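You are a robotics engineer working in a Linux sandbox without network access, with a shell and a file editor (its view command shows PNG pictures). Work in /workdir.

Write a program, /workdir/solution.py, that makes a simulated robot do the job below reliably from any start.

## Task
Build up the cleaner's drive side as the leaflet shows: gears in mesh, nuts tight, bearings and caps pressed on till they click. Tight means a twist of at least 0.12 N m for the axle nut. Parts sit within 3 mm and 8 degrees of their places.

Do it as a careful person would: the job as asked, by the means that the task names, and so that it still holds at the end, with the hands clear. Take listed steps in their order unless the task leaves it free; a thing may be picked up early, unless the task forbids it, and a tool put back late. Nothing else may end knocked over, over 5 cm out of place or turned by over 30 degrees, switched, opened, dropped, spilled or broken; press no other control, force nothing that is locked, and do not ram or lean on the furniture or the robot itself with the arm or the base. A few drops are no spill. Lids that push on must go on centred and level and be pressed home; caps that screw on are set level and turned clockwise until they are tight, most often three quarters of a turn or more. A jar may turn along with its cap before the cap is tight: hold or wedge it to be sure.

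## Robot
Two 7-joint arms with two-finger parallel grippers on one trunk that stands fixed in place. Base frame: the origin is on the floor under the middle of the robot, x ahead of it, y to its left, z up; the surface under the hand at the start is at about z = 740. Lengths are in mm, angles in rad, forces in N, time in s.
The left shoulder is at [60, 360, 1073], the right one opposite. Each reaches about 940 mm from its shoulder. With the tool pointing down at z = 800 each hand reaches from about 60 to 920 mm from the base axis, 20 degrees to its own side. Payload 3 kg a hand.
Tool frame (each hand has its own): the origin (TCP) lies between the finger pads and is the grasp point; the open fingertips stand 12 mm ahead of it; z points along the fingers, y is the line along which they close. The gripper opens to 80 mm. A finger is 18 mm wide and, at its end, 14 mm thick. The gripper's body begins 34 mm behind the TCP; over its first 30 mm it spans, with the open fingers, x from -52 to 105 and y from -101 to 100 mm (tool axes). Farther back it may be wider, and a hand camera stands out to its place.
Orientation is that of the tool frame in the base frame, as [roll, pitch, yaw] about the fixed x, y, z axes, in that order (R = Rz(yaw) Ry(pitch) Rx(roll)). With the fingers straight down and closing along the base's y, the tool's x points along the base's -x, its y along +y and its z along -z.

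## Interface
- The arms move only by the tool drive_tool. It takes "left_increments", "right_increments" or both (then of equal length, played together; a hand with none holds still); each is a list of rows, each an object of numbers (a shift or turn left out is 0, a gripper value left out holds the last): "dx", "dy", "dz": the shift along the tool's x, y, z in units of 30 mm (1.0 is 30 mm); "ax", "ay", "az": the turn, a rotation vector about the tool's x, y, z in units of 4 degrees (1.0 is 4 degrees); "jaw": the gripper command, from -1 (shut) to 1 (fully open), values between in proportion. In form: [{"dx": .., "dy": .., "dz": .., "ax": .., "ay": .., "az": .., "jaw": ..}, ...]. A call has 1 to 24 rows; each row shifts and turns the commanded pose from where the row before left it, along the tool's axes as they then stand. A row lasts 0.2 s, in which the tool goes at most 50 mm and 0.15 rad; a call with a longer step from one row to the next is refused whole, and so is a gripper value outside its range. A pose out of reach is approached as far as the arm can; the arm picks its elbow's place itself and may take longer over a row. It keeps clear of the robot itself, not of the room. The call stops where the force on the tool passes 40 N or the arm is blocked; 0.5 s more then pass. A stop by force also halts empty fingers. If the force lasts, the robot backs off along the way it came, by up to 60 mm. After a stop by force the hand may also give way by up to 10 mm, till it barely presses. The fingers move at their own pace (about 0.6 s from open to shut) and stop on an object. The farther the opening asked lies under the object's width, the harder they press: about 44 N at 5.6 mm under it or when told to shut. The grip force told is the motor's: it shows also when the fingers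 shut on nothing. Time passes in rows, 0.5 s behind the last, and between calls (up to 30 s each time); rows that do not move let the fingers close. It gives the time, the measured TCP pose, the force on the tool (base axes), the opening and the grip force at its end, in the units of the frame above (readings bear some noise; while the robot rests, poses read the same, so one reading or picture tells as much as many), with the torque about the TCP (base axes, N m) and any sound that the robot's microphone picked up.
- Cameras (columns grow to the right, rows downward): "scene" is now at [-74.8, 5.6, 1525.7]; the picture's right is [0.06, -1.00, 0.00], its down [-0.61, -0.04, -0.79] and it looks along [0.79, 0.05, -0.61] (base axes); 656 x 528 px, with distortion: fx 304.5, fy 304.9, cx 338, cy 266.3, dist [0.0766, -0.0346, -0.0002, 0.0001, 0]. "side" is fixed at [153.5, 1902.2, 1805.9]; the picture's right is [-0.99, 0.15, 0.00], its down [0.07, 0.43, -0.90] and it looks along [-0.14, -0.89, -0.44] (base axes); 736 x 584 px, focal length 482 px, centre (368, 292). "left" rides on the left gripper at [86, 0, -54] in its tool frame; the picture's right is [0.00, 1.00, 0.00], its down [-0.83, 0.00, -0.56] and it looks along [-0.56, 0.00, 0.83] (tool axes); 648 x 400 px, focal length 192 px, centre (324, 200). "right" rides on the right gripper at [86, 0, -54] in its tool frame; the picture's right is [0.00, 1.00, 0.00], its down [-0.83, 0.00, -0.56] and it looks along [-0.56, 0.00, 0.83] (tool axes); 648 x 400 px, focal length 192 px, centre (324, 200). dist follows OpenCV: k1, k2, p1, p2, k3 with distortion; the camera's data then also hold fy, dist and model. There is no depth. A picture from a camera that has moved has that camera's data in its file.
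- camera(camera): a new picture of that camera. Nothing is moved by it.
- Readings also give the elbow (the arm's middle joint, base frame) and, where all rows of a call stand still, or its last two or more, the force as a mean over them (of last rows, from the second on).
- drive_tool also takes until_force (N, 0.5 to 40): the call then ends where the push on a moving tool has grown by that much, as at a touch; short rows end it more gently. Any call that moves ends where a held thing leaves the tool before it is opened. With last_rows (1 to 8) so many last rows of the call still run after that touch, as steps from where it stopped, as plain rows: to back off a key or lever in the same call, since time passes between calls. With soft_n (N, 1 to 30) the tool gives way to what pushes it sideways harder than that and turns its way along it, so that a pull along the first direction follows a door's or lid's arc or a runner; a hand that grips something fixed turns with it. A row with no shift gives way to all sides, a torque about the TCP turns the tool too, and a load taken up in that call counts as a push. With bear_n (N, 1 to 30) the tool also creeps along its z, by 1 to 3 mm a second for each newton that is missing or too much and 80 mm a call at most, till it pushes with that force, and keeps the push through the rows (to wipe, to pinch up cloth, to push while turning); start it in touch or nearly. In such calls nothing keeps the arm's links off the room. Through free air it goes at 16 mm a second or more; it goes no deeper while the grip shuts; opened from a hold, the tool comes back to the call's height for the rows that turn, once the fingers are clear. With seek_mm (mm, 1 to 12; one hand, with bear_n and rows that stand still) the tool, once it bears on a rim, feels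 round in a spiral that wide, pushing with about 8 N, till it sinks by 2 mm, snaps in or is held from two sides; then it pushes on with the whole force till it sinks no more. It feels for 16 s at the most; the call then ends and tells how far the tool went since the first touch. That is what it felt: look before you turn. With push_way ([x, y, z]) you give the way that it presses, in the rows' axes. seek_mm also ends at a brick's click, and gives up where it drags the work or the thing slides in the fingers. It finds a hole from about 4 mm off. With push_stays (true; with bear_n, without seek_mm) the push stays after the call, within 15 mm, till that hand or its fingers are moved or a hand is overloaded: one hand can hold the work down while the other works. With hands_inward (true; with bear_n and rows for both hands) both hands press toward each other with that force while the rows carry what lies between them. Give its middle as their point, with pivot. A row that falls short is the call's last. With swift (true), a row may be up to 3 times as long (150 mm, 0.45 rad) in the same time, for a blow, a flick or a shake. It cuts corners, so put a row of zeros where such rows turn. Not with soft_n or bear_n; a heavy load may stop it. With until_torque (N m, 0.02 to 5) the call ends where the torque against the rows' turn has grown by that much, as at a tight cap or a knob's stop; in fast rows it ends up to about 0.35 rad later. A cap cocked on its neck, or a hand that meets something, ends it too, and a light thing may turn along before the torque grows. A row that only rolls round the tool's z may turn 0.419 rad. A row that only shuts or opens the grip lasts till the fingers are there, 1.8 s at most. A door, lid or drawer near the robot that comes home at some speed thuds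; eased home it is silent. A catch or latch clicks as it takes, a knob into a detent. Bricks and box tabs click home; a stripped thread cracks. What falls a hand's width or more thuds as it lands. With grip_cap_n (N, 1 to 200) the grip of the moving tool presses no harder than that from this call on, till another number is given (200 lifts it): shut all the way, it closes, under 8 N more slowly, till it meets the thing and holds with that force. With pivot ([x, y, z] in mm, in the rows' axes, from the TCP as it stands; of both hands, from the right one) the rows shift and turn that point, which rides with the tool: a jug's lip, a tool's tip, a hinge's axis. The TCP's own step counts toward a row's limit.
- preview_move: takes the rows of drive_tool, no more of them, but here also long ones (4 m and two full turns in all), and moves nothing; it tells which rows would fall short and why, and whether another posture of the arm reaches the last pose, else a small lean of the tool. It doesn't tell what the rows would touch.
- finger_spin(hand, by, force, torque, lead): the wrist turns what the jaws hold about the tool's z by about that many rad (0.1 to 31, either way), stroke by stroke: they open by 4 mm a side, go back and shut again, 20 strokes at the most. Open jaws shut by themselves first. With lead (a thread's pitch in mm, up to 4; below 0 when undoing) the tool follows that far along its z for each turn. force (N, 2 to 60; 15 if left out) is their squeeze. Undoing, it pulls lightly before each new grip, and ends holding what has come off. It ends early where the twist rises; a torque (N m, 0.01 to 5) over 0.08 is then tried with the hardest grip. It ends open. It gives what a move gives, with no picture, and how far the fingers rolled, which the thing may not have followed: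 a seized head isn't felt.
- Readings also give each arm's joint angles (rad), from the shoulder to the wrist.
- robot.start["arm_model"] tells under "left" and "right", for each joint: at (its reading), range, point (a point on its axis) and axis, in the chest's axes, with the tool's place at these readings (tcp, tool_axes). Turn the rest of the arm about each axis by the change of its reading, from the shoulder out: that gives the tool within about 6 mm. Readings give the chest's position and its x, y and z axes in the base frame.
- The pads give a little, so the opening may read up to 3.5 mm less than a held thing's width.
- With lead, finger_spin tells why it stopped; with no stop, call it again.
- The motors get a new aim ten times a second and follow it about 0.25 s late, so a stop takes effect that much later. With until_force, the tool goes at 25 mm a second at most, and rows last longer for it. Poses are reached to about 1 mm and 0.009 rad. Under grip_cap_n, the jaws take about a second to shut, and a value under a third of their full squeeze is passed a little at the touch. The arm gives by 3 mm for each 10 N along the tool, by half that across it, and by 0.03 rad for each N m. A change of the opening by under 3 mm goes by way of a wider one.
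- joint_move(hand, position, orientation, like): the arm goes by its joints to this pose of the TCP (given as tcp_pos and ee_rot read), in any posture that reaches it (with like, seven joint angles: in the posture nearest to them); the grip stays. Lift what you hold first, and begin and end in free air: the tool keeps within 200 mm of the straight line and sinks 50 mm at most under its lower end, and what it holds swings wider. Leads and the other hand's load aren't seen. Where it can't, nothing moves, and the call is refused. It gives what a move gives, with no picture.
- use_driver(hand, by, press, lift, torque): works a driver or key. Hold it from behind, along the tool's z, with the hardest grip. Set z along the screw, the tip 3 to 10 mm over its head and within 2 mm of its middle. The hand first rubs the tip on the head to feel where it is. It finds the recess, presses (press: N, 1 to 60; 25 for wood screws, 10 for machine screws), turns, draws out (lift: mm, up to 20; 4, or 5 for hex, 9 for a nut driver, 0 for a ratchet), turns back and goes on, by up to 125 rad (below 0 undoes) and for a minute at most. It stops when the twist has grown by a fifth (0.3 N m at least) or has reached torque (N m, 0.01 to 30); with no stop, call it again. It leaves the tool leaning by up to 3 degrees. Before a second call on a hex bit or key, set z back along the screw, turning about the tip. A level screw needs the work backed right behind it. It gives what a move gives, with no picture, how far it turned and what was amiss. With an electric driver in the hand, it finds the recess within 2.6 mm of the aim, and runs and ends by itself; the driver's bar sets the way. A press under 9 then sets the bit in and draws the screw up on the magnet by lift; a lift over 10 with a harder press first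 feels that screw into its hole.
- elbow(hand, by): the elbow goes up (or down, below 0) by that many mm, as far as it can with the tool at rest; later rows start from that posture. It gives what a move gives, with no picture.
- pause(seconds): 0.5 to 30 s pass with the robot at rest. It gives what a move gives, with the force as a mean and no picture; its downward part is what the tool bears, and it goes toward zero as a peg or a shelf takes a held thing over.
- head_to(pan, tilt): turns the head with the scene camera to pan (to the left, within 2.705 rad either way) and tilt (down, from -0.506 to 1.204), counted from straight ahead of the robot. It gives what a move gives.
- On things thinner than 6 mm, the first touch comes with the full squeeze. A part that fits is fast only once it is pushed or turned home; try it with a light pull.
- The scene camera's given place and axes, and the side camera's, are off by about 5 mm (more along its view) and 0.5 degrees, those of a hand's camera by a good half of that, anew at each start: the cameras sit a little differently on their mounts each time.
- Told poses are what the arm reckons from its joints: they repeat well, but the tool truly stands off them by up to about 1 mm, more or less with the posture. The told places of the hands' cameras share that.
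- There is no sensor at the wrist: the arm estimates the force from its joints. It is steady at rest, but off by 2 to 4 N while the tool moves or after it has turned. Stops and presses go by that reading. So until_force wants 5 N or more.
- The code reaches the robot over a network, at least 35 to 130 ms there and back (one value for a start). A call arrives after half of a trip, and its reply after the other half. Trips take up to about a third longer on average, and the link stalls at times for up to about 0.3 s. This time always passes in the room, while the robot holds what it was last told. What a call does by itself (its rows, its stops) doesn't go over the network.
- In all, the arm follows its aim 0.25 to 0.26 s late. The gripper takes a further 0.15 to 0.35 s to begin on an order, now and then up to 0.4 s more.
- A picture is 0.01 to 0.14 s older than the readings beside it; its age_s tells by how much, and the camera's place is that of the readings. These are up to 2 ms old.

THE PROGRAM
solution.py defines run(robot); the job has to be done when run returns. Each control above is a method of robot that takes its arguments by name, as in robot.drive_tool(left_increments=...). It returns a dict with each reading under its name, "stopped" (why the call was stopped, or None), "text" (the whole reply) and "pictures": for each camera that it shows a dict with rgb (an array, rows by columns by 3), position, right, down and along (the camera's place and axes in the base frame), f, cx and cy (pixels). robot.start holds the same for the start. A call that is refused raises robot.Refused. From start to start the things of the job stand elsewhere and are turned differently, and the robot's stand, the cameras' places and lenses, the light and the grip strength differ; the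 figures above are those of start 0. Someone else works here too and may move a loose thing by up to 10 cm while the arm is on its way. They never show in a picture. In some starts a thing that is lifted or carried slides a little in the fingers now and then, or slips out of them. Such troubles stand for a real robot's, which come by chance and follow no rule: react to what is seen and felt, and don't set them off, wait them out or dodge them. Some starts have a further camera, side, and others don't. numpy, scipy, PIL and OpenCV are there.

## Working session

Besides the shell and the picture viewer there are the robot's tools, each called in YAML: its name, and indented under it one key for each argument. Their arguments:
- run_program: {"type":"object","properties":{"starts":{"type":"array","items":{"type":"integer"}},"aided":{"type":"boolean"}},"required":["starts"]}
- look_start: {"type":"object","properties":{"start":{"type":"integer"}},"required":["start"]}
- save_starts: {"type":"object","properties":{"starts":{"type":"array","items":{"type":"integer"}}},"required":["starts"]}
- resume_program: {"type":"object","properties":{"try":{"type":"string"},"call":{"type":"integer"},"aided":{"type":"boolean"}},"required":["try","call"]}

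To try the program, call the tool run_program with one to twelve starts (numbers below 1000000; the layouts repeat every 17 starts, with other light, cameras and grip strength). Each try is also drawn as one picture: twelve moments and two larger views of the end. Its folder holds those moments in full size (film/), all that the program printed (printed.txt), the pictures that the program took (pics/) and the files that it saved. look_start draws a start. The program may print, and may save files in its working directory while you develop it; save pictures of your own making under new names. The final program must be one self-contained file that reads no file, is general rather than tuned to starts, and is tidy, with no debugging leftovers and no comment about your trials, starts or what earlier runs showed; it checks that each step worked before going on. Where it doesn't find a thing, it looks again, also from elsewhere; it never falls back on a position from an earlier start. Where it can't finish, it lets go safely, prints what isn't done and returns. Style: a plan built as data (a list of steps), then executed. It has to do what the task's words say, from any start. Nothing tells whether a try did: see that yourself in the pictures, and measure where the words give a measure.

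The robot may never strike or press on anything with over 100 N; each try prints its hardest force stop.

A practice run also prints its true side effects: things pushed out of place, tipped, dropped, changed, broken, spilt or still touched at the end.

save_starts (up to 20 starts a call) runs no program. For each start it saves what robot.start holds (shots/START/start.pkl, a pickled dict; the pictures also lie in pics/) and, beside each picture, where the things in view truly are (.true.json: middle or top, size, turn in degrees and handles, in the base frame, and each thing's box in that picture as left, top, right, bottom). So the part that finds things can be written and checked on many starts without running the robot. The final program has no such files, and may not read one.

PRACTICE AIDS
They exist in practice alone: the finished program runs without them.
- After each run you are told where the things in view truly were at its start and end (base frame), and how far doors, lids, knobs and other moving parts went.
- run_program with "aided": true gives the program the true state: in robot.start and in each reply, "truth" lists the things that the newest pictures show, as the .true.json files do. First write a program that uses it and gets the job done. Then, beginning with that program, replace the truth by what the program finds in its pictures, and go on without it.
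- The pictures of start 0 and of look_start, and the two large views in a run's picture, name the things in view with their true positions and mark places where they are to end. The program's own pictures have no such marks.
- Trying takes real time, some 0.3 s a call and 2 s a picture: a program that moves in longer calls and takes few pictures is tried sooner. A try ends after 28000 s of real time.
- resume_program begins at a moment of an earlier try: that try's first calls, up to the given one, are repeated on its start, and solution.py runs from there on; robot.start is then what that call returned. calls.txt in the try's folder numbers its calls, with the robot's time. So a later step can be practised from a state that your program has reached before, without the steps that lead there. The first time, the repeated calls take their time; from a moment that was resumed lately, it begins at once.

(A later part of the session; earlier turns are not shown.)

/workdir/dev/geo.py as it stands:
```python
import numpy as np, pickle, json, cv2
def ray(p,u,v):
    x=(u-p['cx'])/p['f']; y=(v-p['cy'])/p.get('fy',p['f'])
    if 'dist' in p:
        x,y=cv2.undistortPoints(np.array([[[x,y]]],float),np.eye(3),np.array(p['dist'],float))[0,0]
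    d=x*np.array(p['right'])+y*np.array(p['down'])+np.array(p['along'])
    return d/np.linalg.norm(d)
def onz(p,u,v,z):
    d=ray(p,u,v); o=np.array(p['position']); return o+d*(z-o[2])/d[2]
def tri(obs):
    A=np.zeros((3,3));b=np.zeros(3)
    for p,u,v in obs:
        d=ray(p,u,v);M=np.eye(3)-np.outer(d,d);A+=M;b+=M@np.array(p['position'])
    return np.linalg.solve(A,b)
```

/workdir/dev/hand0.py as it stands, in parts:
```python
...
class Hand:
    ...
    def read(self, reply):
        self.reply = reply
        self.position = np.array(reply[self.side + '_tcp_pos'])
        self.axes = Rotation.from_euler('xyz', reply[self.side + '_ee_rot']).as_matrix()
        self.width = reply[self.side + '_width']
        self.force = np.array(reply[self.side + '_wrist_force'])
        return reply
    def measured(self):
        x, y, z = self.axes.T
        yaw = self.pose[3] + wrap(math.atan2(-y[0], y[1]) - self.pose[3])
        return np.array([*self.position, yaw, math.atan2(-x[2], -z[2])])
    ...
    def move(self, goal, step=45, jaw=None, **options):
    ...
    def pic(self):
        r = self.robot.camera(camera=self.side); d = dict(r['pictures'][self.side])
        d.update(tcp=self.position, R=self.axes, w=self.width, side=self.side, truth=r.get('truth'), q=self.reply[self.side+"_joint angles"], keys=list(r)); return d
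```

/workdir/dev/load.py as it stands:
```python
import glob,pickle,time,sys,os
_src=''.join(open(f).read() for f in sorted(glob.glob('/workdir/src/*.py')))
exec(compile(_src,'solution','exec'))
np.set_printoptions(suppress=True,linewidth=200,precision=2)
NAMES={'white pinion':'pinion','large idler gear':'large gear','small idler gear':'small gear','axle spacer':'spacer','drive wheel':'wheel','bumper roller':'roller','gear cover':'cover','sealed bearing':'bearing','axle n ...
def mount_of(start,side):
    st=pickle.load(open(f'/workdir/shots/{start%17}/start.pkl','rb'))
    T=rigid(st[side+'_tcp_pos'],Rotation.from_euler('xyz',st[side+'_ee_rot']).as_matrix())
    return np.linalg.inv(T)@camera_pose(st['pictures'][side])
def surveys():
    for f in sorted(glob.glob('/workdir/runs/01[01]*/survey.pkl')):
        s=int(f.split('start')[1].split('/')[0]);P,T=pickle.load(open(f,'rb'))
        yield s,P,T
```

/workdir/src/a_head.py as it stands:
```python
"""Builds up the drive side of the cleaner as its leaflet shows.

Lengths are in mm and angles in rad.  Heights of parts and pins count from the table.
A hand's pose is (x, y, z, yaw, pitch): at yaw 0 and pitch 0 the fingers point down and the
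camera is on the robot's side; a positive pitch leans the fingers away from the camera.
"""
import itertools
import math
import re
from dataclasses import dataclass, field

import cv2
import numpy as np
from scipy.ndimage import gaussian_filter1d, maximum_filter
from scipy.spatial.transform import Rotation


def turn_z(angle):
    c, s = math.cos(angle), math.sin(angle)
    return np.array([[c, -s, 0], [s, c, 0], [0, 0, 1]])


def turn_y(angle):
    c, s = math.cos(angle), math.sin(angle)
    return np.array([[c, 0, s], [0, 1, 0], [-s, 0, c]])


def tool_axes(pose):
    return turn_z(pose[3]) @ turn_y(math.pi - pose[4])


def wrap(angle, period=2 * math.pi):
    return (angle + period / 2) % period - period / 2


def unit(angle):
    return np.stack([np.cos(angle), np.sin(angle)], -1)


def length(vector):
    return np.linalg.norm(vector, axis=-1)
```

```bash
cd /workdir; cat shots/0/pics/000_scene.true.json | head -50; ls runs/005_start0/pics runs/006_start0/pics runs/008_start0/pics; cat runs/008_start0/solution.py | tail -40; cat runs/008_start0/printed.txt | head -60
```

```text
{"time_s": 0.0, "things": [{"name": "cleaner side frame", "centre": [783.0, -103.0, 776.0], "size": [362.0, 116.0, 72.0], "yaw": -86.0, "tilt": 0, "foot_top_z": [740.0, 812.0], "box": [331, 275, 430, 303]}, {"name": "white pinion", "centre": [656.0, 209.0, 746.0], "size": [34.0, 34.0, 12.0], "yaw": 34.0, "tilt": 0, "foot_top_z": [740.0, 752.0], "box": [287, 309, 297, 318]}, {"name": "large idler gear", "centre": [906.0, -167.0, 746.0], "size": [54.0, 54.0, 12.0], "yaw": 166.0, "tilt": 0, "foot_top_z": [740.0, 752.0], "box": [387, 267, 401, 277]}, {"name": "small idler gear", "centre": [606.0, 78.0, 746.0], "size": [44.0, 44.0, 12.0], "yaw": 138.0, "tilt": 0, "foot_top_z": [740.0, 752.0], "box":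 [322, 320, 335, 332]}, {"name": "axle spacer", "centre": [755.0, 249.0, 744.0], "size": [18.0, 18.0, 8.0], "yaw": 56.0, "tilt": 0, "foot_top_z": [740.0, 748.0], "box": [283, 292, 288, 297]}, {"name": "drive wheel", "centre": [840.0, 237.0, 761.0], "size": [92.0, 92.0, 43.0], "yaw": 171.0, "tilt": 0, "foot_top_z": [740.0, 783.0], "box": [280, 267, 304, 286]}, {"name": "bumper roller", "centre": [590.0, 327.0, 749.0], "size": [33.0, 33.0, 18.0], "yaw": -174.0, "tilt": 0, "foot_top_z": [740.0, 758.0], "box": [247, 321, 258, 332]}, {"name": "axle spacer", "centre": [553.0, -456.0, 744.0], "size": [18.0, 18.0, 8.0], "yaw": 157.0, "tilt": 0, "foot_top_z": [740.0, 748.0], "box": [497, 344, 504, 350]}, {"name": "drive wheel", "centre": [696.0, -366.0, 761.0], "size": [92.0, 92.0, 43.0], "yaw": 174.0, "tilt": 0, "foot_top_z": [740.0, 783.0], "box": [445, 297, 473, 320]}, {"name": "bumper roller", "centre": [633.0, -246.0, 749.0], "size": [33.0, 33.0, 18.0], "yaw": -82.0, "tilt": 0, "foot_top_z": [740.0, 758.0], "box": [420, 318, 431, 329]}, {"name": "gear cover", "centre": [615.0, -130.0, 751.0], "size": [54.0, 107.0, 22.0], "yaw": -100.0, "tilt": 0, "foot_top_z": [740.0, 762.0], "box": [381, 315, 399, 340]}, {"name": "sealed bearing", "centre": [847.0, 125.0, 744.0], "size": [26.0, 26.0, 8.0], "yaw": 174.0, "tilt": 0, "foot_top_z": [740.0, 748.0], "box": [318, 277, 324, 282]}, {"name": "axle nut", "centre": [673.0, 49.0, 747.0], "size": [28.0, 26.0, 15.0], "yaw": 160.0, "tilt": 0, "foot_top_z": [740.0, 755.0], "box": [334, 307, 342, 315]}, {"name": "sealed bearing", "centre": [568.0, -322.0, 744.0], "size": [26.0, 26.0, 8.0], "yaw": -123.0, "tilt": 0, "foot_top_z": [740.0, 748.0], "box": [449, 337, 459, 345]}, {"name": "axle nut", "centre": [561.0, -223.0, 747.0], "size": [28.0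, 26.0, 15.0], "yaw": -12.0, "tilt": 0, "foot_top_z": [740.0, 755.0], "box": [418, 335, 428, 345]}, {"name": "push cap", "centre": [775.0, -375.0, 746.0], "size": [17.0, 17.0, 12.0], "yaw": 86.0, "tilt": 0, "foot_top_z": [740.0, 752.0]}]}runs/005_start0/pics:
000_left.json
000_left.png
000_right.json
000_right.png
000_scene.json
000_scene.png
000_side.json
000_side.png
005_right.json
005_right.png
008_right.json
008_right.png
011_right.json
011_right.png
015_right.json
015_right.png
018_right.json
018_right.png
022_right.json
022_right.png
025_right.json
025_right.png
028_right.json
028_right.png
034_right.json
034_right.png
040_right.json
040_right.png
046_right.json
046_right.png
052_right.json
052_right.png
058_right.json
058_right.png
064_right.json
064_right.png
069_right.json
069_right.png
075_right.json
075_right.png
081_right.json
081_right.png
087_right.json
087_right.png
093_right.json
093_right.png
099_right.json
099_right.png
105_right.json
105_right.png
111_right.json
111_right.png
117_right.json
117_right.png
123_right.json
123_right.png

runs/006_start0/pics:
000_left.json
000_left.png
000_right.json
000_right.png
000_scene.json
000_scene.png
000_side.json
000_side.png
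003_left.json
003_left.png
008_left.json
008_left.png
013_right.json
013_right.png
015_right.json
015_right.png
017_right.json
017_right.png
020_right.json
020_right.png
022_right.json
022_right.png
024_right.json
024_right.png
026_right.json
026_right.png
029_right.json
029_right.png
031_right.json
031_right.png
033_right.json
033_right.png
035_right.json
035_right.png
038_right.json
038_right.png
040_right.json
040_right.png
043_right.json
043_right.png
045_right.json
045_right.png
047_right.json
047_right.png
049_right.json
049_right.png
052_right.json
052_right.png
054_right.json
054_right.png
056_right.json
056_right.png
059_right.json
059_right.png

runs/008_start0/pics:
000_left.json
000_left.png
000_right.json
000_right.png
000_scene.json
000_scene.png
000_side.json
000_side.png
005_left.json
005_left.png
007_left.json
007_left.png
010_left.json
010_left.png
016_right.json
016_right.png
018_right.json
018_right.png
022_left.json
022_left.png
032_right.json
032_right.png
034_right.json
034_right.png
038_left.json
038_left.png
048_right.json
048_right.png
050_right.json
050_right.png
054_left.json
054_left.png
064_right.json
064_right.png
066_right.json
066_right.png
070_left.json
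070_left.png
            Ri=R0@Rot.from_rotvec(rv*i/n).as_matrix()
            d=Ri.T@(p-p0)/n/30; a=np.degrees(rv/n)/4
            out.append(dict(dx=d[0],dy=d[1],dz=d[2],ax=a[0],ay=a[1],az=a[2]))
        return [{k:float(v) for k,v in r.items()} for r in out]
    def drive(s,rows,**kw):
        for i in range(0,len(rows),24):
            rep=s.take(s.r.drive_tool(**{s.n+'_increments':rows[i:i+24]},**kw))
            for r in rows[i:i+24]:
                s.cp=s.cp+s.cR@[r.get(k,0)*30 for k in('dx','dy','dz')]; s.cR=s.cR@Rot.from_rotvec(np.radians([4*r.get(k,0) for k in('ax','ay','az')])).as_matrix()
            if rep['stopped'] or kw.get('bear_n') or np.linalg.norm(s.p-s.cp)>3: s.cp,s.cR=s.p.copy(),s.R.copy()
            if rep['stopped']: break
        return rep
    def go(s,p,R=None,jaw=None,step=45.,**kw):
        R=s.cR if R is None else R; p=np.array(p,float)
        rows=s.rows(p,R,step)+([] if kw else [{}])
        if jaw is not None: rows[0]['jaw']=jaw/40-1
        return s.drive(rows,**kw)
    def jaw(s,w,**kw): return s.drive([{'jaw':w/40-1}],**kw)
    def pic(s):
        d=s.r.camera(camera=s.n)['pictures'][s.n]; d['tcp']=s.p.copy(); d['R']=s.R.copy(); d['w']=s.w; return d
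def run(robot):
    R=Arm(robot,'right',robot.start); L=Arm(robot,'left',robot.start)
    pics={}
    RL=rz(-np.pi/2)@ry(-np.radians(56))@DOWN
    L.go([560,200,1010],RL); L.say('L')
    def look(name):
        d=L.pic(); d['rp']=R.p.copy(); d['rR']=R.R.copy(); d['rw']=R.w; pics[name]=d
    R.go([560,-40,930],down(0),jaw=30); L.go([560,110,1010],RL); L.say('L');look('h0')
    R.go([560,-40,930],down(1.57)); look('h1')
    R.go([560,-40,930],down(-1.57)); look('h2')
    R.go([560,-200,930],down(0))
    L.go([560,110,990],RL)
    for name,x,y,z,yaw,w in [('wheel',696,-366,783,0,50),('cap',775,-375,754,0,30),('nut',561,-223,756,0,45),('cover',615,-130,763,np.radians(-10),30)]:
        R.go([x,y,880],down(yaw),jaw=w); R.go([x,y,z],step=30); R.say(name); pics[name+'0']=R.pic()
        R.jaw(0); R.say(name); pics[name+'1']=R.pic()
        R.go([x,y,880],step=30); R.say(name)
        R.go([560,30,1010],down(-1.57)); R.say(name); look(name)
        R.go([560,-100,1010])
        R.go([x,y,880],down(yaw)); R.go([x,y,z+0.5],step=20); R.jaw(w); R.go([x,y,880])
    pickle.dump(pics,open('close.pkl','wb'))
L t 3.4 p [ 560.   200.3 1009.8] rot [  0.3 -56.1 -90.3] f [-0.5  1.8 -0.3] tq [ 0.24 -0.08  0.19] w 80.0 g 0.2  
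L t 6.8 p [ 559.6  110.4 1010.1] rot [  0.2 -56.  -90.2] f [0.8 2.4 1.2] tq [ 0.25 -0.02  0.14] w 80.0 g 0.1  
wheel t 23.1 p [ 696.9 -365.7  784.3] rot [ 0.2 -0.1 -0. ] f [-0.5  0.   3.9] tq [ 0.18 -0.2  -0.06] w 49.9 g 0.6  
wheel t 24.4 p [ 697.2 -365.7  784.3] rot [-0.  -0.2  0. ] f [ 0.  -1.5  4.3] tq [ 0.36 -0.04  0.03] w 37.8 g 44.1  
wheel t 26.0 p [ 696.4 -365.3  880.3] rot [ 0.1 -0.2  0. ] f [-0.1 -0.8 -1.4] tq [ 0.2  -0.04 -0.13] w 37.8 g 44.4  
wheel t 29.3 p [ 559.8   29.9 1010.4] rot [ -0.1   0.4 -89.7] f [ 0.9 -6.3 -1.4] tq [ 0.83  0.57 -0.05] w 37.8 g 43.9  
cap t 41.1 p [ 776.3 -374.7  754.7] rot [-0.1  0.   0. ] f [-1.2 -1.   0.7] tq [ 0.45 -0.31 -0.03] w 29.8 g 0.0  
cap t 42.4 p [ 776.2 -374.6  754.6] rot [-0.1  0.   0. ] f [-1.1 -1.2  0.9] tq [ 0.3  -0.33 -0.04] w 15.5 g 43.8  
cap t 44.3 p [ 775.7 -374.5  880.6] rot [-0.1  0.1  0. ] f [-0.2 -1.3  0.2] tq [ 0.35 -0.08 -0.22] w 15.5 g 43.7  
cap t 47.5 p [ 559.9   29.4 1010.4] rot [  0.2   0.2 -90. ] f [ 0.1 -6.9 -0.6] tq [ 0.85  0.48 -0.16] w 15.5 g 43.7  
nut t 60.7 p [ 561.1 -223.3  756.3] rot [-0.1  0.   0.3] f [-1.  -1.2  2. ] tq [ 0.34 -0.35  0.09] w 45.3 g 0.0  
nut t 62.4 p [ 561.2 -223.3  756.3] rot [-0.1  0.   0.3] f [-1.2 -1.2  1.9] tq [ 0.27 -0.26  0.08] w 26.7 g 44.0  
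nut t 64.2 p [ 561.6 -223.1  880.2] rot [-0.1  0.   0.2] f [ 0.3 -1.   0.7] tq [ 0.25 -0.12 -0.29] w 26.7 g 43.6  
nut t 67.3 p [ 559.4   29.8 1010. ] rot [  0.1   0.6 -89.4] f [-0.5 -6.3  1.4] tq [0.83 0.46 0.  ] w 25.7 g 40.2  
cover t 79.5 p [ 615.  -130.1  763.3] rot [-0.3  0.  -9.8] f [-0.4 -1.8  0.9] tq [ 0.41 -0.1  -0.04] w 29.8 g 0.0  
cover t 80.9 p [ 615.  -130.2  763.3] rot [-0.3  0.  -9.8] f [ 0.4 -1.5  1.1] tq [0.33 0.1  0.  ] w 9.0 g 43.9  
cover t 82.5 p [ 615.  -129.7  880.2] rot [-0.3  0.  -9.8] f [-0.7 -0.3 -0.2] tq [ 0.22 -0.06 -0.24] w 9.0 g 44.1  
cover t 85.2 p [ 560.2   29.7 1011.4] rot [  0.3   0.3 -89.6] f [-0.4 -5.8 -0.6] tq [ 0.64  0.41 -0.02] w 9.0 g 44.0  
```

```bash
cd /workdir; find . -name 'leaf*.png' -o -name 'a.png' -o -name 'b.png' | head; ls -la runs/011_start0/film pics; cat runs/011_start0/calls.txt | head -8; cat runs/011_start0/printed.txt
```

```text
./pics/leaf.png
./pics/a.png
./pics/b.png
pics:
total 14596
drwxr-xr-x 2 agent agent    4096 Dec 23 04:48 .
drwxr-xr-x 8 agent agent    4096 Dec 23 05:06 ..
-rw-r--r-- 1 agent agent 3460461 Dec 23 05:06 a.png
-rw-r--r-- 1 agent agent 1974506 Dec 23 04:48 b.png
-rw-r--r-- 1 agent agent 1846978 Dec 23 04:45 leaf.png
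-rw-r--r-- 1 agent agent 2613085 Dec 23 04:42 scenes0.png
-rw-r--r-- 1 agent agent 2711940 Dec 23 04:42 scenes1.png
-rw-r--r-- 1 agent agent 2322158 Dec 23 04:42 scenes2.png

runs/011_start0/film:
total 2360
drwxr-xr-x 2 agent agent   4096 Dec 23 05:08 .
drwxr-xr-x 4 agent agent   4096 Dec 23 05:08 ..
-rw-r--r-- 1 agent agent 213642 Jan  1  1970 00_0s.png
-rw-r--r-- 1 agent agent 202049 Jan  1  1970 01_9s.png
-rw-r--r-- 1 agent agent 195025 Jan  1  1970 02_14s.png
-rw-r--r-- 1 agent agent 195025 Jan  1  1970 03_14s.png
-rw-r--r-- 1 agent agent 195555 Jan  1  1970 04_22s.png
-rw-r--r-- 1 agent agent 196318 Jan  1  1970 05_28s.png
-rw-r--r-- 1 agent agent 199563 Jan  1  1970 06_37s.png
-rw-r--r-- 1 agent agent 198238 Jan  1  1970 07_42s.png
-rw-r--r-- 1 agent agent 193668 Jan  1  1970 08_49s.png
-rw-r--r-- 1 agent agent 193668 Jan  1  1970 09_49s.png
-rw-r--r-- 1 agent agent 194287 Jan  1  1970 10_56s.png
-rw-r--r-- 1 agent agent 208256 Jan  1  1970 11_59s.png
1 2.0 s drive_tool
2 3.8 s drive_tool
3 9.1 s drive_tool
4 9.9 s drive_tool
5 9.9 s camera
6 11.9 s drive_tool
7 11.9 s camera
8 14.2 s drive_tool
```

View /workdir/pics/leaf.png

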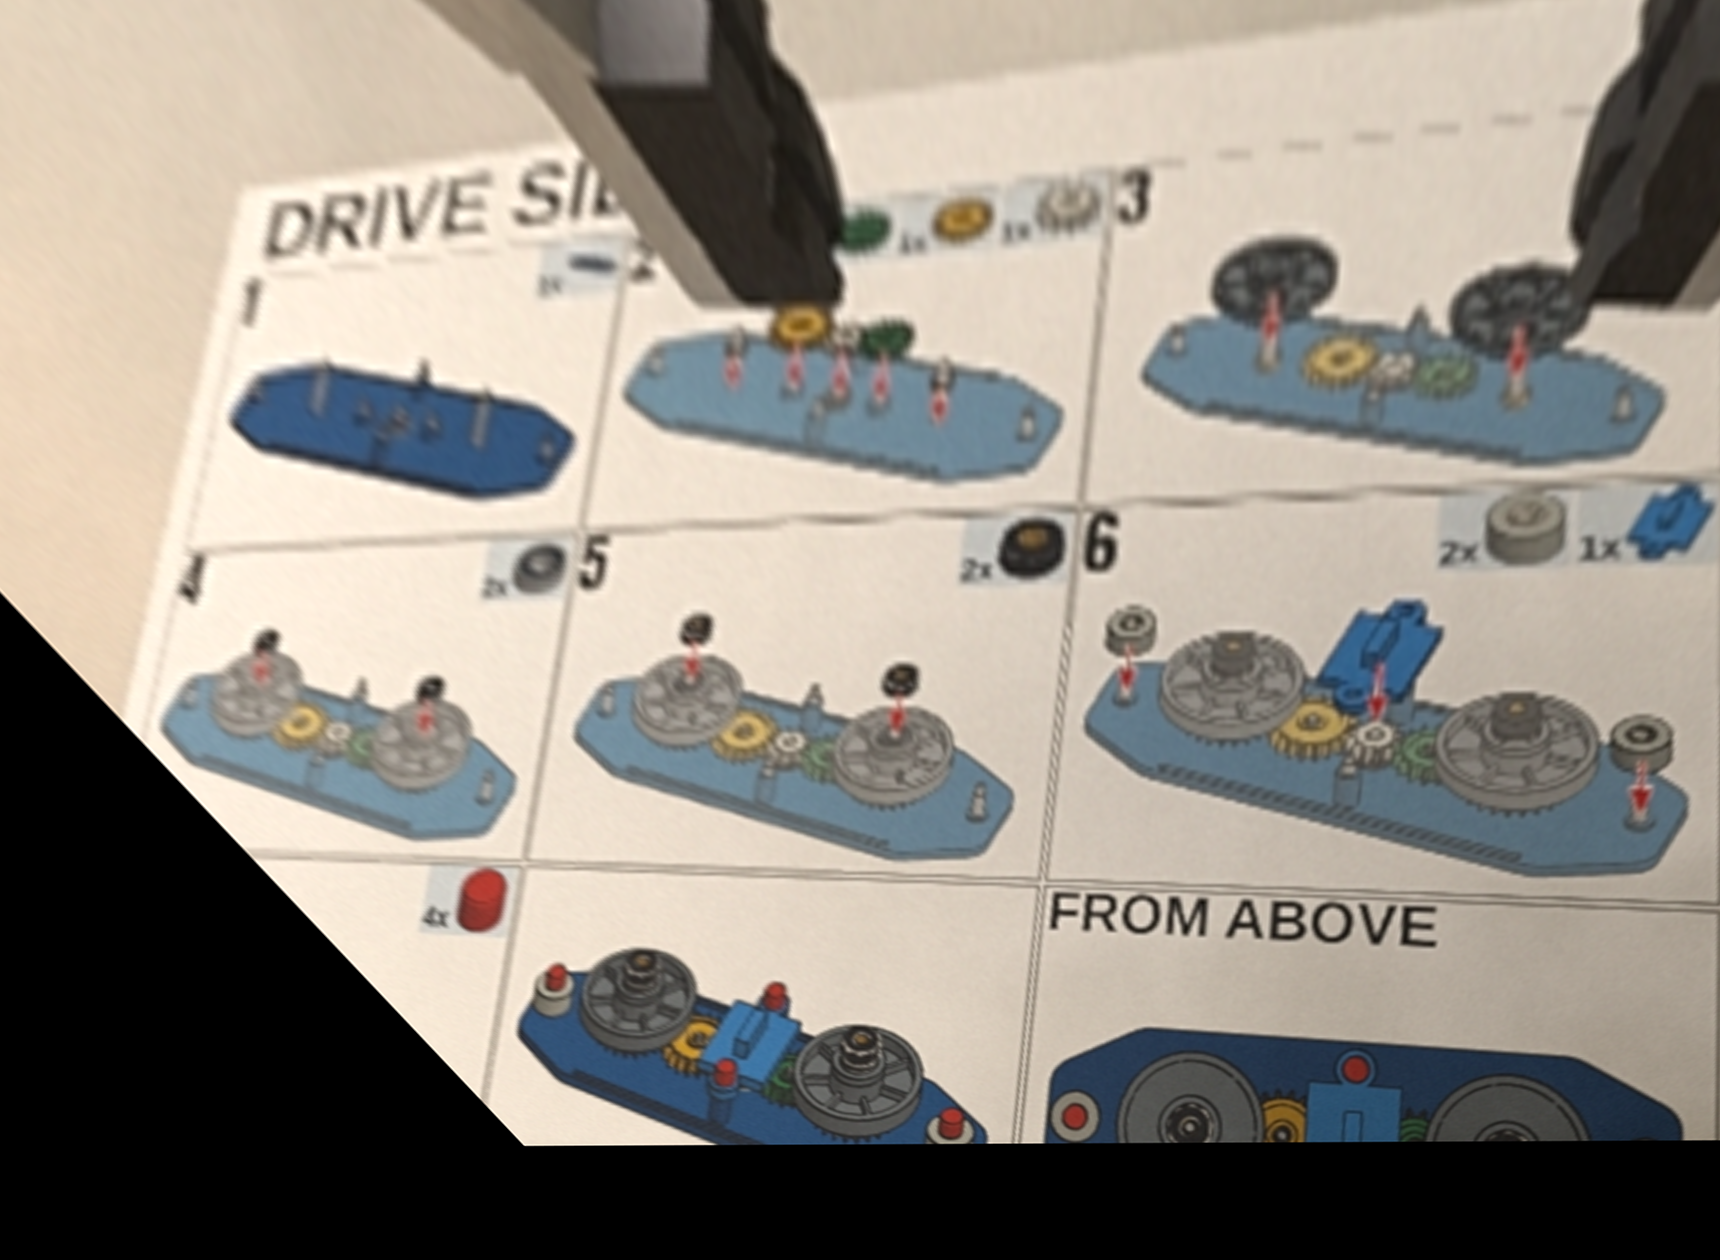

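```bash
cd /workdir; cat dev/ba.py; python -c "
import pickle;print(pickle.load(open('dev/ba.pkl','rb')))"; cat dev/rect.py dev/v7.py
```

```text
import sys,pickle,cv2,numpy as np
from scipy.spatial.transform import Rotation as Rot
from scipy.optimize import least_squares
from scipy.ndimage import gaussian_filter1d
np.set_printoptions(suppress=True,linewidth=200,precision=3)
P=pickle.load(open('runs/006_start0/close.pkl','rb')); P={k:v for k,v in P.items() if k[0]=='f'}
P.update({k:v for k,v in pickle.load(open('runs/005_start0/close.pkl','rb')).items() if k.startswith('frame')})
P=list(P.values())
G=dict(x=783,y=-103,yaw=np.radians(-86),z=740,h=8,L=181,W=58,Lc=122,Wc=31,r1=166,r2=-166,a1=94,a2=-94,g1=41,g0=5,g2=-37,pu=5,pv=42,
  ra=5,rg=4,rb=8,rm=11,hb=16,rp=7,hp=36,rr=4,hg=30,ha=72,f=1,bias=0,
  t0=0,t1=0,t2=0,q0=0,q1=0,q2=0)
def cam(p,g,e=np.zeros(6)):
    R=np.array([p['right'],p['down'],p['along']]).T
    o=p['position']+R@[g['t0'],g['t1'],g['t2']]+e[:3]; R=R@Rot.from_rotvec(np.array([g['q0'],g['q1'],g['q2']])+e[3:]/200).as_matrix()
    F=Rot.from_euler('z',g['yaw']).as_matrix()
    return F.T@(o-[g['x'],g['y'],g['z']]),F.T@R
def pr(p,g,c,X):
    d=(X-c[0])@c[1]; return np.c_[p['cx']+p['f']*g['f']*d[:,0]/d[:,2],p['cy']+p['f']*g['f']*d[:,1]/d[:,2]],d[:,2]
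def model(g,o):
    X=[];N=[];K=[]
    L,W,Lc,Wc=g['L'],g['W'],g['Lc'],g['Wc']
    poly=np.array([(L,-Wc),(L,Wc),(Lc,W),(-Lc,W),(-L,Wc),(-L,-Wc),(-Lc,-W),(Lc,-W)])
    for i,n in enumerate((8,10,40,10,8,10,40,10)):
        a,b=poly[i],poly[(i+1)%8];l=np.linalg.norm(b-a);t=(b-a)/l;nn=np.array([t[1],-t[0]])
        z=0 if (o[:2]-a)@nn>0 else g['h']
        for s in np.linspace(10/l,1-10/l,n):
            X.append([*(a+(b-a)*s),z]);N.append([*t,0]);K.append(0 if z else 3)
    def cyl(u,v,r,z0,z1,n):
        d=o[:2]-[u,v];D=np.linalg.norm(d);a=np.arctan2(d[1],d[0]);b=np.arccos(min(r/D,1))
        for sg in(1,-1):
            for z in np.linspace(z0,z1,n): X.append([u+r*np.cos(a+sg*b),v+r*np.sin(a+sg*b),z]);N.append([0,0,-sg]);K.append(1)
    def circ(u,v,r,z,n):
        for a in np.arange(n)*2*np.pi/n: X.append([u+r*np.cos(a),v+r*np.sin(a),z]);N.append([-np.sin(a),np.cos(a),0]);K.append(2)
    for k in('a1','a2'): cyl(g[k],0,g['ra'],14,56,14)
    for k in('r1','r2'): cyl(g[k],0,g['rr'],13,25,5)
    for k in('g1','g2'): cyl(g[k],0,g['rg'],19,26,3); cyl(g[k],0,g['rb'],9,15,3); circ(g[k],0,g['rb'],g['hb'],16)
    cyl(g['g0'],0,g['rm'],9,15,3); circ(g['g0'],0,g['rm'],g['hb'],20)
    for s in(1,-1): cyl(g['pu'],s*g['pv'],g['rp'],12,30,6)
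    return np.array(X),np.array(N),np.array(K)
def measure(p,g,reach,e):
    c=cam(p,g,e);X,T,K=model(g,c[0]);q,z=pr(p,g,c,X);q2,_=pr(p,g,c,X+0.1*T);t=q2-q;t/=np.linalg.norm(t,axis=1)[:,None]+1e-9
    n=np.c_[-t[:,1],t[:,0]]
    s=np.arange(-reach-3,reach+3.01,0.25);S=q[:,None]+s[None,:,None]*n[:,None]
    I=cv2.remap(p['rgb'].astype('f4'),S[...,0].astype('f4'),S[...,1].astype('f4'),cv2.INTER_CUBIC)
    D=gaussian_filter1d(I,3,axis=1,order=1)*4
    M=np.linalg.norm(D,axis=2)
    Mb=(D[...,0]-D[...,2]);pl=(K==0)|(K==3)
    M[pl]=Mb[pl]
    M[:,:12]=0;M[:,-12:]=0
    i=M.argmax(1);j=np.arange(len(i));m=M[j,i];i=np.clip(i,1,len(s)-2)
    off=s[i]+0.25*(M[j,i-1]-M[j,i+1])/(2*(M[j,i-1]-2*m+M[j,i+1])-1e-9)
    ok=(z>20)&(q[:,0]>8)&(q[:,0]<640)&(q[:,1]>8)&(q[:,1]<340)&((q[:,1]<252)|(abs(q[:,0]-324)<65))&(m>np.where(pl,12,8))&(i>12)&(i<len(s)-13)
    return q+off[:,None]*n,n,ok,K
def solve(free,reach,E,perview):
    obs=[measure(p,G,reach,e) for p,e in zip(P,E)]
    def one(p,g,e,ob):
        m,n,ok,K=ob;c=cam(p,g,e);X,_,_=model(g,c[0]);q,_=pr(p,g,c,X)
        return (((q-m)*n).sum(1)+g['bias']*((K==0)|(K==3)))[ok]*np.where(K==3,0.05,1)[ok]
    for it in range(3):
        rows=[];rs=[];nf=len(free)
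        for k,(p,ob) in enumerate(zip(P,obs)):
            r=one(p,G,E[k],ob);J=np.zeros((len(r),nf+6*len(P)))
            for a,name in enumerate(free):
                h=1e-5;J[:,a]=(one(p,{**G,name:G[name]+h},E[k],ob)-r)/h
            if perview:
                for a in range(6): J[:,nf+6*k+a]=(one(p,G,E[k]+1e-4*np.eye(6)[a],ob)-r)/1e-4
            w=1/np.sqrt(1+(r/(reach/6))**2)/0.5;rows.append(J*w[:,None]);rs.append(r*w)
        J=np.vstack(rows+[np.c_[np.zeros((6*len(P),nf)),np.eye(6*len(P))/0.3]]);r=np.concatenate(rs+[E.ravel()/0.3])
        d=np.linalg.lstsq(J,-r,rcond=None)[0]
        for a,name in enumerate(free):G[name]+=d[a]
        E+=d[nf:].reshape(-1,6)
    print(reach,'med',np.median(abs(np.concatenate([one(p,G,e,ob) for p,e,ob in zip(P,E,obs)]))),len(r))
if __name__=='__main__':
    E=np.zeros((len(P),6))
    pose=['x','y','yaw','t0','t1','t2','q0','q1','q2']
    solve(pose,10,E,False);solve(pose,6,E,False)
    geo='h W Lc Wc r1 r2 a1 a2 g1 g0 g2 pu pv ra rg rb rm hb rp rr L bias'.split()
    solve(pose+geo,4,E,False);solve(pose+geo,3,E,True);solve(pose+geo+['z','f'],2,E,True);solve(pose+geo+['z','f'],2,E,True)
    print({k:round(float(v),3) for k,v in G.items()},np.degrees(G['yaw']));print(E.std(0))
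    pickle.dump((G,E),open('dev/ba.pkl','wb'))
({'x': np.float64(781.0641913095828), 'y': np.float64(-102.90947170619017), 'yaw': np.float64(-1.5067143449562737), 'z': np.float64(744.3644534210839), 'h': np.float64(4.8497017605986175), 'L': np.float64(180.3342777485175), 'W': np.float64(57.57091295738916), 'Lc': np.float64(124.66115810916317), 'Wc': np.float64(29.688831377076035), 'r1': np.float64(162.83549438891), 'r2': np.float64(-162.85114052966657), 'a1': np.float64(90.52051928353036), 'a2': np.float64(-91.04995982404564), 'g1': np.float64(40.240836616350364), 'g0': np.float64(4.7504619183559695), 'g2': np.float64(-35.62245354303657), 'pu': np.float64(4.856872845268241), 'pv': np.float64(41.91919355242528), 'ra': np.float64(4.868428131355376), 'rg': np.float64(3.8173171715080327), 'rb': np.float64(8.821918091102475), 'rm': np.float64(10.930619365430623), 'hb': np.float64(12.76361164460387), 'rp': np.float64(7.133069866946391), 'hp': 36, 'rr': np.float64(4.051362646252193), 'hg': 30, 'ha': 72, 'f': np.float64(1.000497393433143), 'bias': np.float64(0.09757392406246666), 't0': np.float64(-1.1438483319790709), 't1': np.float64(0.4885320208611946), 't2': np.float64(2.8250887570891776), 'q0': np.float64(0.000547986073051579), 'q1': np.float64(0.001828655620899398), 'q2': np.float64(-0.0037748511389905787)}, array([[ 2.79576535e-02, -2.67205351e-02, -3.01549242e-02,
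         1.74955699e-01, -2.05713249e-01,  1.46384426e-01],
       [ 2.77393089e-02,  1.31788683e-01, -4.33633841e-02,
         1.15547460e-01, -1.27982281e-01,  9.47931127e-02],
       [-8.29300796e-02,  5.65223718e-02, -2.79232227e-02,
         8.58613641e-02,  4.95586803e-02,  1.87690177e-01],
       [-1.20493396e-01, -8.05047441e-02, -2.63556702e-01,
         3.37956575e-01,  1.53056083e-02,  4.31516484e-02],
       [-6.39970520e-02,  3.24051335e-01,  2.23680198e-01,
         1.97519871e-01,  2.25771831e-01, -1.07423968e-01],
       [ 1.91357574e-01,  1.37101854e-01, -1.01156967e-02,
        -2.56900381e-01,  2.64535102e-01, -2.99613275e-01],
       [-1.81891252e-01, -9.87560961e-02,  3.32686042e-01,
        -1.57027359e-01,  4.69324786e-02, -2.31929634e-01],
       [-2.53001210e-01, -4.25573137e-02,  3.04499668e-01,
        -1.68413567e-01,  2.41621609e-01, -1.64159421e-01],
       [ 8.02084325e-02, -3.82413465e-02,  1.67001711e-01,
        -7.89681473e-02,  1.72598414e-01, -2.32779223e-01],
       [ 1.72878275e-01,  2.94448659e-02, -2.84571988e-01,
        -5.43235729e-01, -1.75221971e-01, -1.07188096e-02],
       [-3.50572878e-03,  2.85612127e-01, -1.44071031e-02,
        -1.60457925e-01, -4.13791992e-02, -1.88261036e-01],
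       [ 1.65487606e-01, -1.16473400e-01, -1.25642199e-01,
        -1.77775671e-01, -1.15036830e-01,  1.53566233e-01],
       [-1.85622543e-01, -1.71187006e-01,  1.27199053e-01,
        -2.10824280e-01,  1.87801174e-01,  1.05419073e-01],
       [ 1.56191404e-01,  1.63147724e-01,  1.15385010e-01,
        -6.48052469e-02,  1.11504785e-01, -1.02898411e-01],
       [ 4.54191949e-02,  4.08836270e-02, -1.16004905e-01,
         3.44085155e-01, -2.67474378e-01, -1.80234642e-02],
       [-1.89242518e-01,  5.69325104e-02, -2.00517026e-03,
         1.13418321e-02,  5.72465757e-02, -6.27720329e-02],
       [-2.18101168e-04, -4.33996480e-02, -1.82608933e-02,
         4.56598756e-02,  1.90613568e-01,  2.23188053e-02],
       [-1.52705020e-01, -1.86562326e-01,  1.00950780e-01,
        -1.54721880e-01,  5.57636635e-03,  5.83458369e-02],
       [ 9.80510410e-02,  4.19744343e-02, -8.67975721e-02,
         8.89769778e-02,  6.90171926e-02,  1.62510268e-01],
       [ 1.50170705e-01,  1.12528114e-01,  2.35616986e-02,
        -1.26988813e-01, -2.88652985e-02,  1.37636535e-01],
       [-1.66104815e-02, -1.01796614e-01, -2.49296919e-01,
         5.34946141e-02, -9.38208340e-02,  4.96436513e-02],
       [ 1.52200146e-01,  1.45076393e-01,  5.31582161e-02,
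         1.05365673e-01,  4.24011417e-02, -9.82245413e-02],
       [-7.51604256e-03, -6.15056065e-02, -7.88673553e-03,
         2.42302877e-01, -1.76273881e-01, -4.99670646e-02],
       [ 3.93638396e-02,  2.61816811e-01,  8.21865587e-02,
         5.44472343e-02, -3.51676091e-02,  1.74229430e-01],
       [-3.15935867e-03,  2.89000075e-02, -2.33613918e-01,
         2.85534326e-01, -8.23653479e-02,  1.55666007e-01],
       [-1.67148362e-02, -1.99253278e-01, -1.38235041e-01,
        -9.20067990e-03, -1.98197923e-01,  8.37055398e-02],
       [ 6.44207888e-02, -1.40173175e-01,  6.06035336e-02,
        -2.60941588e-02, -1.17417436e-01,  8.38946813e-02],
       [-1.82391913e-01, -1.66322094e-01,  3.14751240e-02,
        -2.50986202e-02, -3.85982636e-03, -5.67653366e-02],
       [ 8.85483616e-02, -3.42329007e-01,  2.94487310e-02,
         1.74565177e-02, -1.17095344e-02, -3.54191894e-02]]))
import sys; sys.path.insert(0,'dev')
from geo import *
def proj(p,X):
    d=X-np.array(p['position']); z=d@np.array(p['along'])
    return p['cx']+p['f']*(d@np.array(p['right']))/z, p['cy']+p['f']*(d@np.array(p['down']))/z
def rect(p,o,ex,ey,w,h,s):
    u,v=np.meshgrid(np.arange(int(w*s))/s,np.arange(int(h*s))/s)
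    X=o+u[...,None]*ex+v[...,None]*ey
    a,b=proj(p,X)
    return cv2.remap(p['rgb'],a.astype('f4'),b.astype('f4'),cv2.INTER_CUBIC)
if __name__=='__main__':
    P=pickle.load(open(sys.argv[1],'rb'))
    up=np.array([127,0,268.]);up/=np.linalg.norm(up)
    im=rect(P[int(sys.argv[2])],np.array([998,80,740.])+up*310,np.array([0,-1.,0]),-up,430,315,4)
    cv2.imwrite('pics/leaf.png',im[...,::-1])
import sys; sys.path.insert(0,'dev')
from v6 import *
Q=pickle.load(open('runs/008_start0/close.pkl','rb'))
Q6=pickle.load(open('runs/006_start0/close.pkl','rb'))
out=[]
for p,w,u0 in ((fix(Q['nut0']),45.3,230),(fix(Q6['f13']),80,190)):
    print(p['R'].T@(p['position']-p['tcp']))
    s=7;v0=245;im=cv2.resize(p['rgb'][v0:v0+70,u0:u0+270],None,fx=s,fy=s,interpolation=cv2.INTER_CUBIC)
    for sg in(1,-1):
      for y in (w/2,w/2+8.5,w/2+14):
        B=np.array([[9,y*sg,12],[9,y*sg,-8],[-9,y*sg,-8],[-9,y*sg,12]])
        u,v=proj(p,p['tcp']+B@p['R'].T)
        for a,b in zip(u,v): cv2.circle(im,(int((a-u0+.5)*s),int((b-v0+.5)*s)),3,(255,0,0),1)
    out.append(im)
cv2.imwrite('pics/a.png',np.vstack(out)[...,::-1])
```

```bash
cd /workdir; cat > dev/m1.py <<'E'
exec(open('/workdir/dev/load.py').read())
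for s,P,T in surveys():
    if s in (1,):
        ims=[p['rgb'] for p in P]
        cv2.imwrite('pics/a.png',np.vstack([np.hstack(ims[i:i+4]) for i in range(0,16,4)])[...,::-1])
E
python dev/m1.py
```

```text
(no output)
```

View /workdir/pics/a.png

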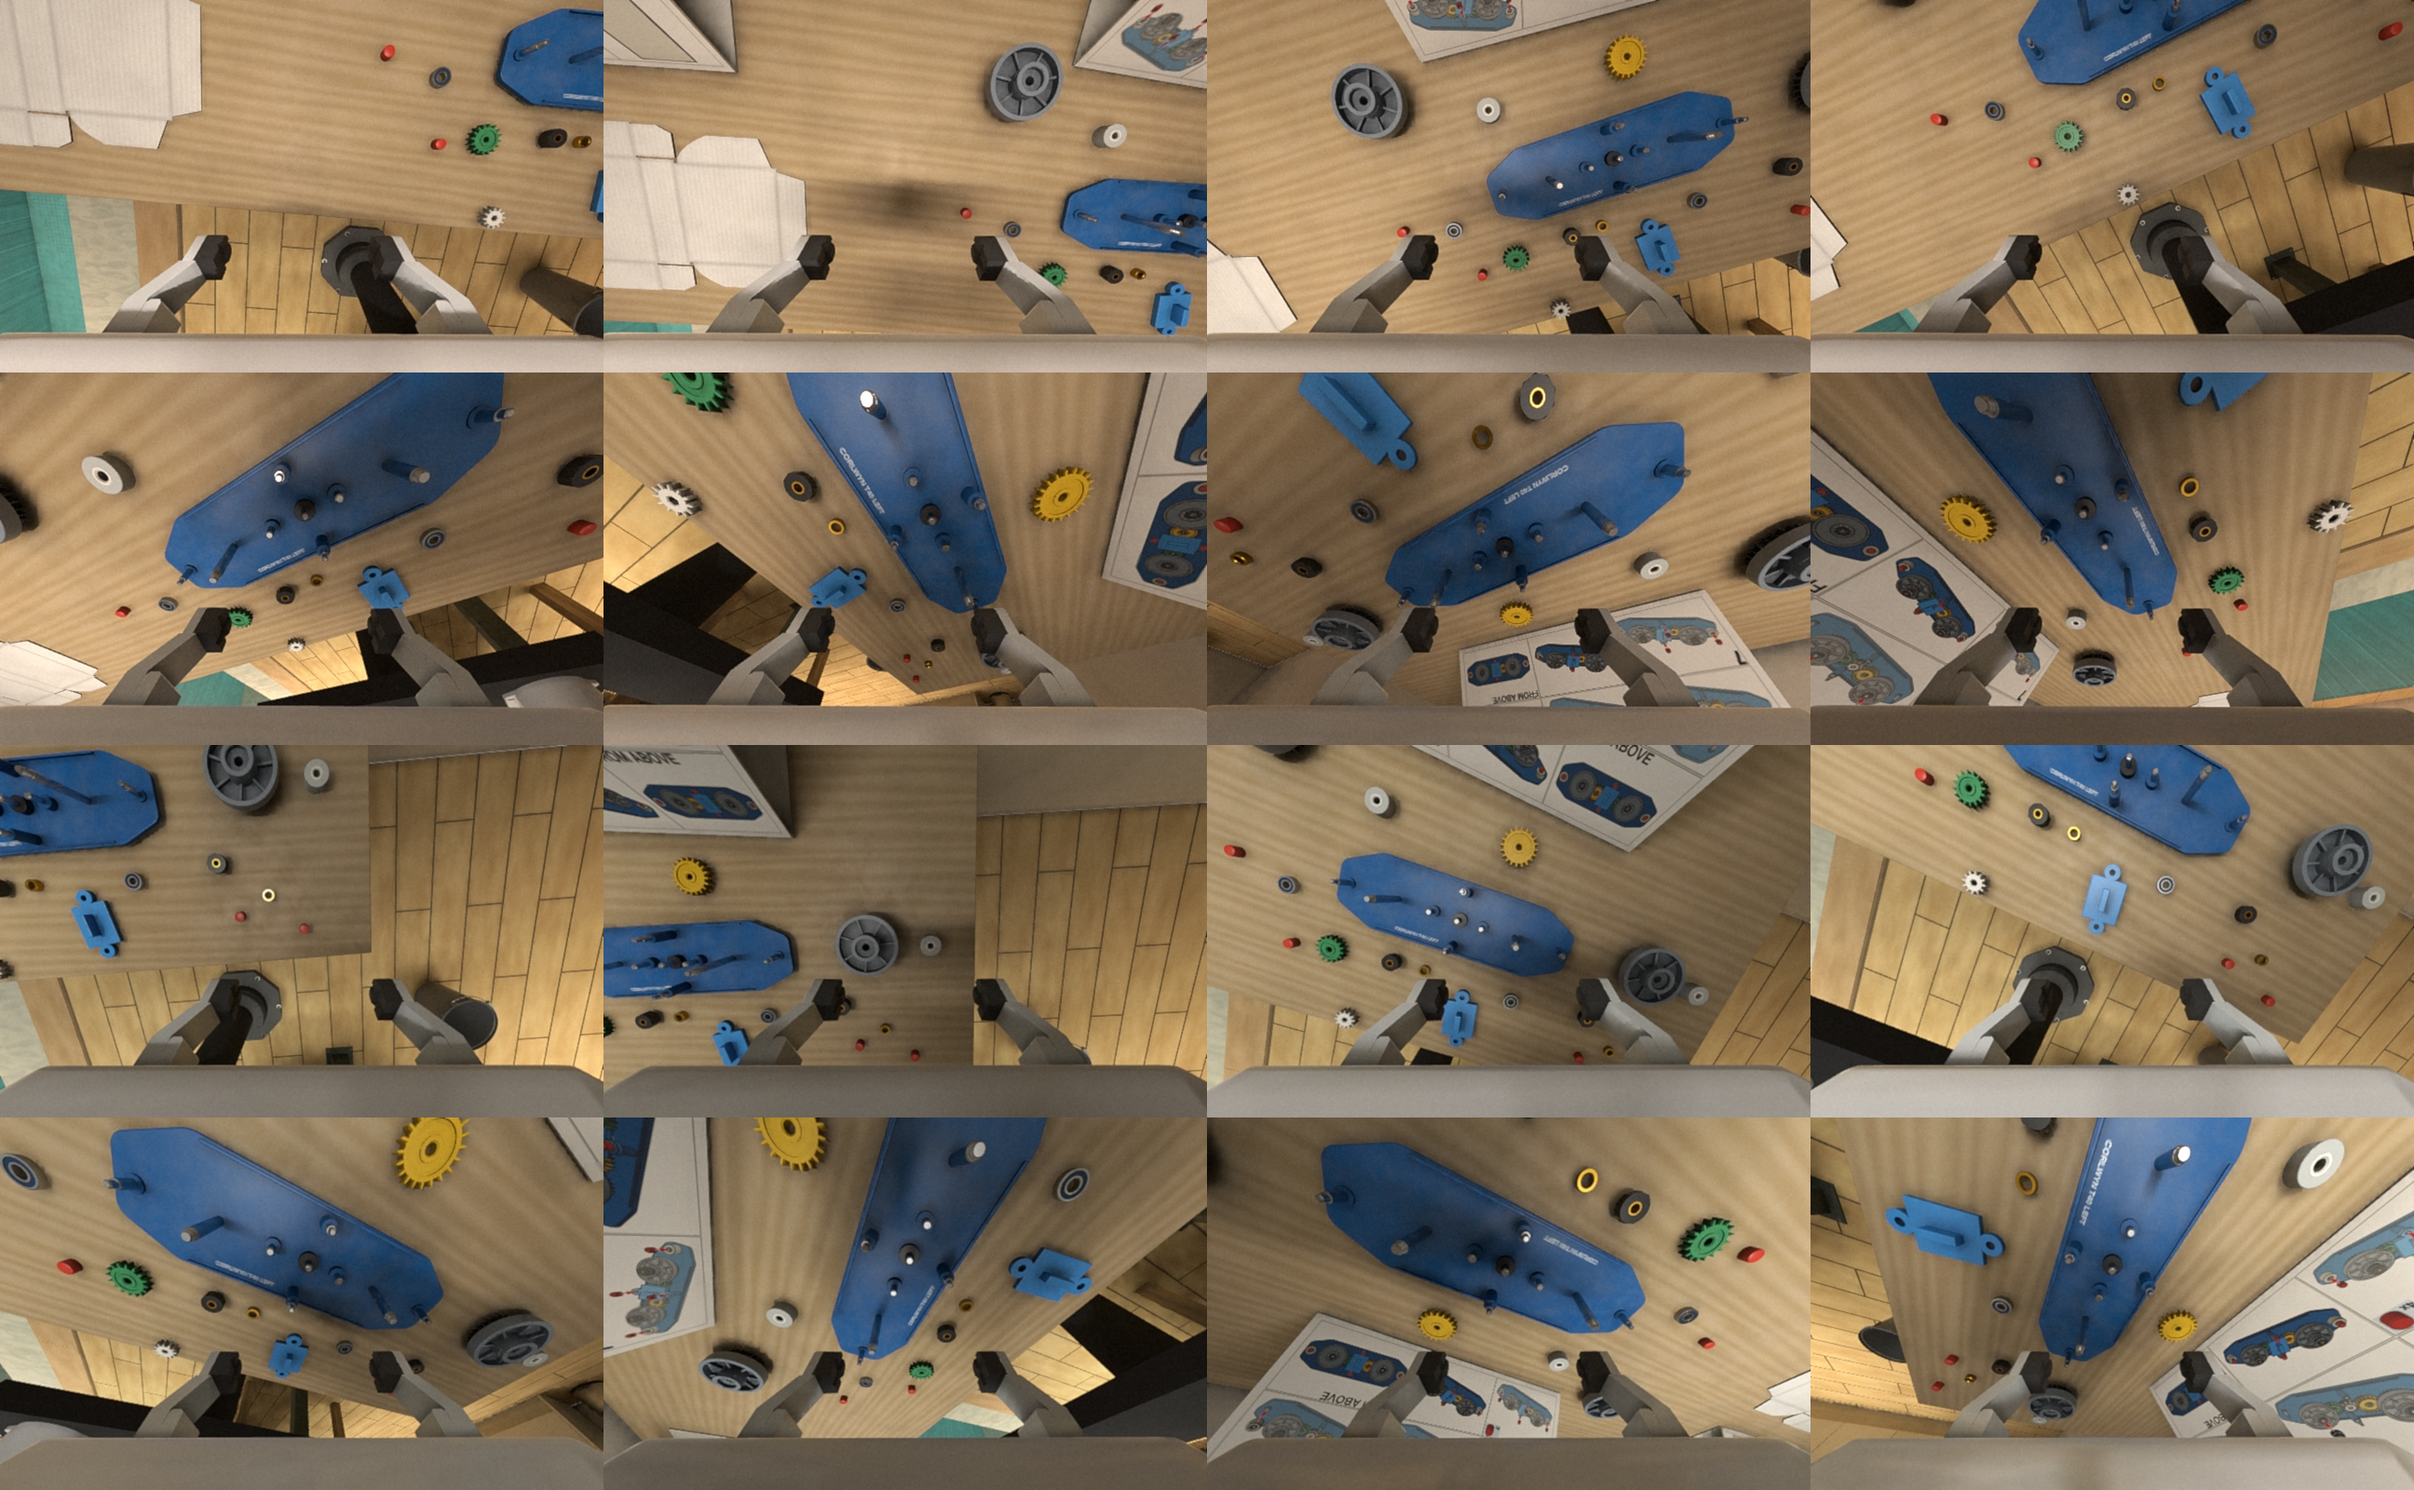

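```bash
cd /workdir; cat > dev/ph0.py <<'E'
def extra(h):
    return ' | '.join(l for l in h.reply['text'].split('\n') if not re.match(r'(clock|left_|right_|chest|head pan|right joints|left joints)',l))
def say(h,tag=''):
    r=h.reply
    print(tag,'t',r['clock'],'p',h.position-[0,0,739.2],'yaw',round(math.degrees(h.measured()[3]),1),'f',h.force,'tq',np.array(r[h.side+'_ft_torque']),'w',h.width,'g',r[h.side+'_grasp_force'],r['stopped'] or '',extra(h))
def drive(h,rows,**kw):
    r=h.read(h.robot.drive_tool(**{h.side+'_increments':rows},**kw)); return r
def jaw(h,w,**kw): return drive(h,[{'jaw':w/40-1}],**kw)
F0=np.array([780.9,-102.8]);FY=-1.5067;TZ=739.2
def fr(u,v,F=F0,Y=FY): return F+turn_z(Y)[:2,:2]@[u,v]
E
cat > dev/p1.py <<'E'
def run(robot):
    h=Hand(robot,'right'); L=Hand(robot,'left'); L.move([480,430,1020,0,0])
    p=fr(5,-42); y=FY+math.pi/2
    h.move([*p,TZ+120,y,0],jaw=35); h.move([*p,TZ+28,y,0],step=25); say(h,'at post')
    jaw(h,0); say(h,'grip')
    h.move([p[0],p[1]+20,TZ+28,y,0],step=5); say(h,'slide')
    h.move([p[0]-20,p[1]+55,TZ+28,y,0],step=5); say(h,'slide')
    h.move([p[0]-20,p[1]+55,TZ+28,y-0.2,0]); say(h,'turn')
    h.move([p[0]-20,p[1]+55,TZ+58,y-0.2,0],step=5); say(h,'lift')
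    h.read(robot.pause(seconds=1)); say(h,'pause')
    h.pic()
    h.move([p[0]-20,p[1]+55,TZ+28,y-0.2,0],step=5); say(h,'down')
    jaw(h,35); say(h,'open'); h.move([p[0]-20,p[1]+55,TZ+150,y-0.2,0]); h.pic()
E
cat src/a_head.py dev/hand0.py dev/ph0.py dev/p1.py > solution.py
```

```text
(no output)
```

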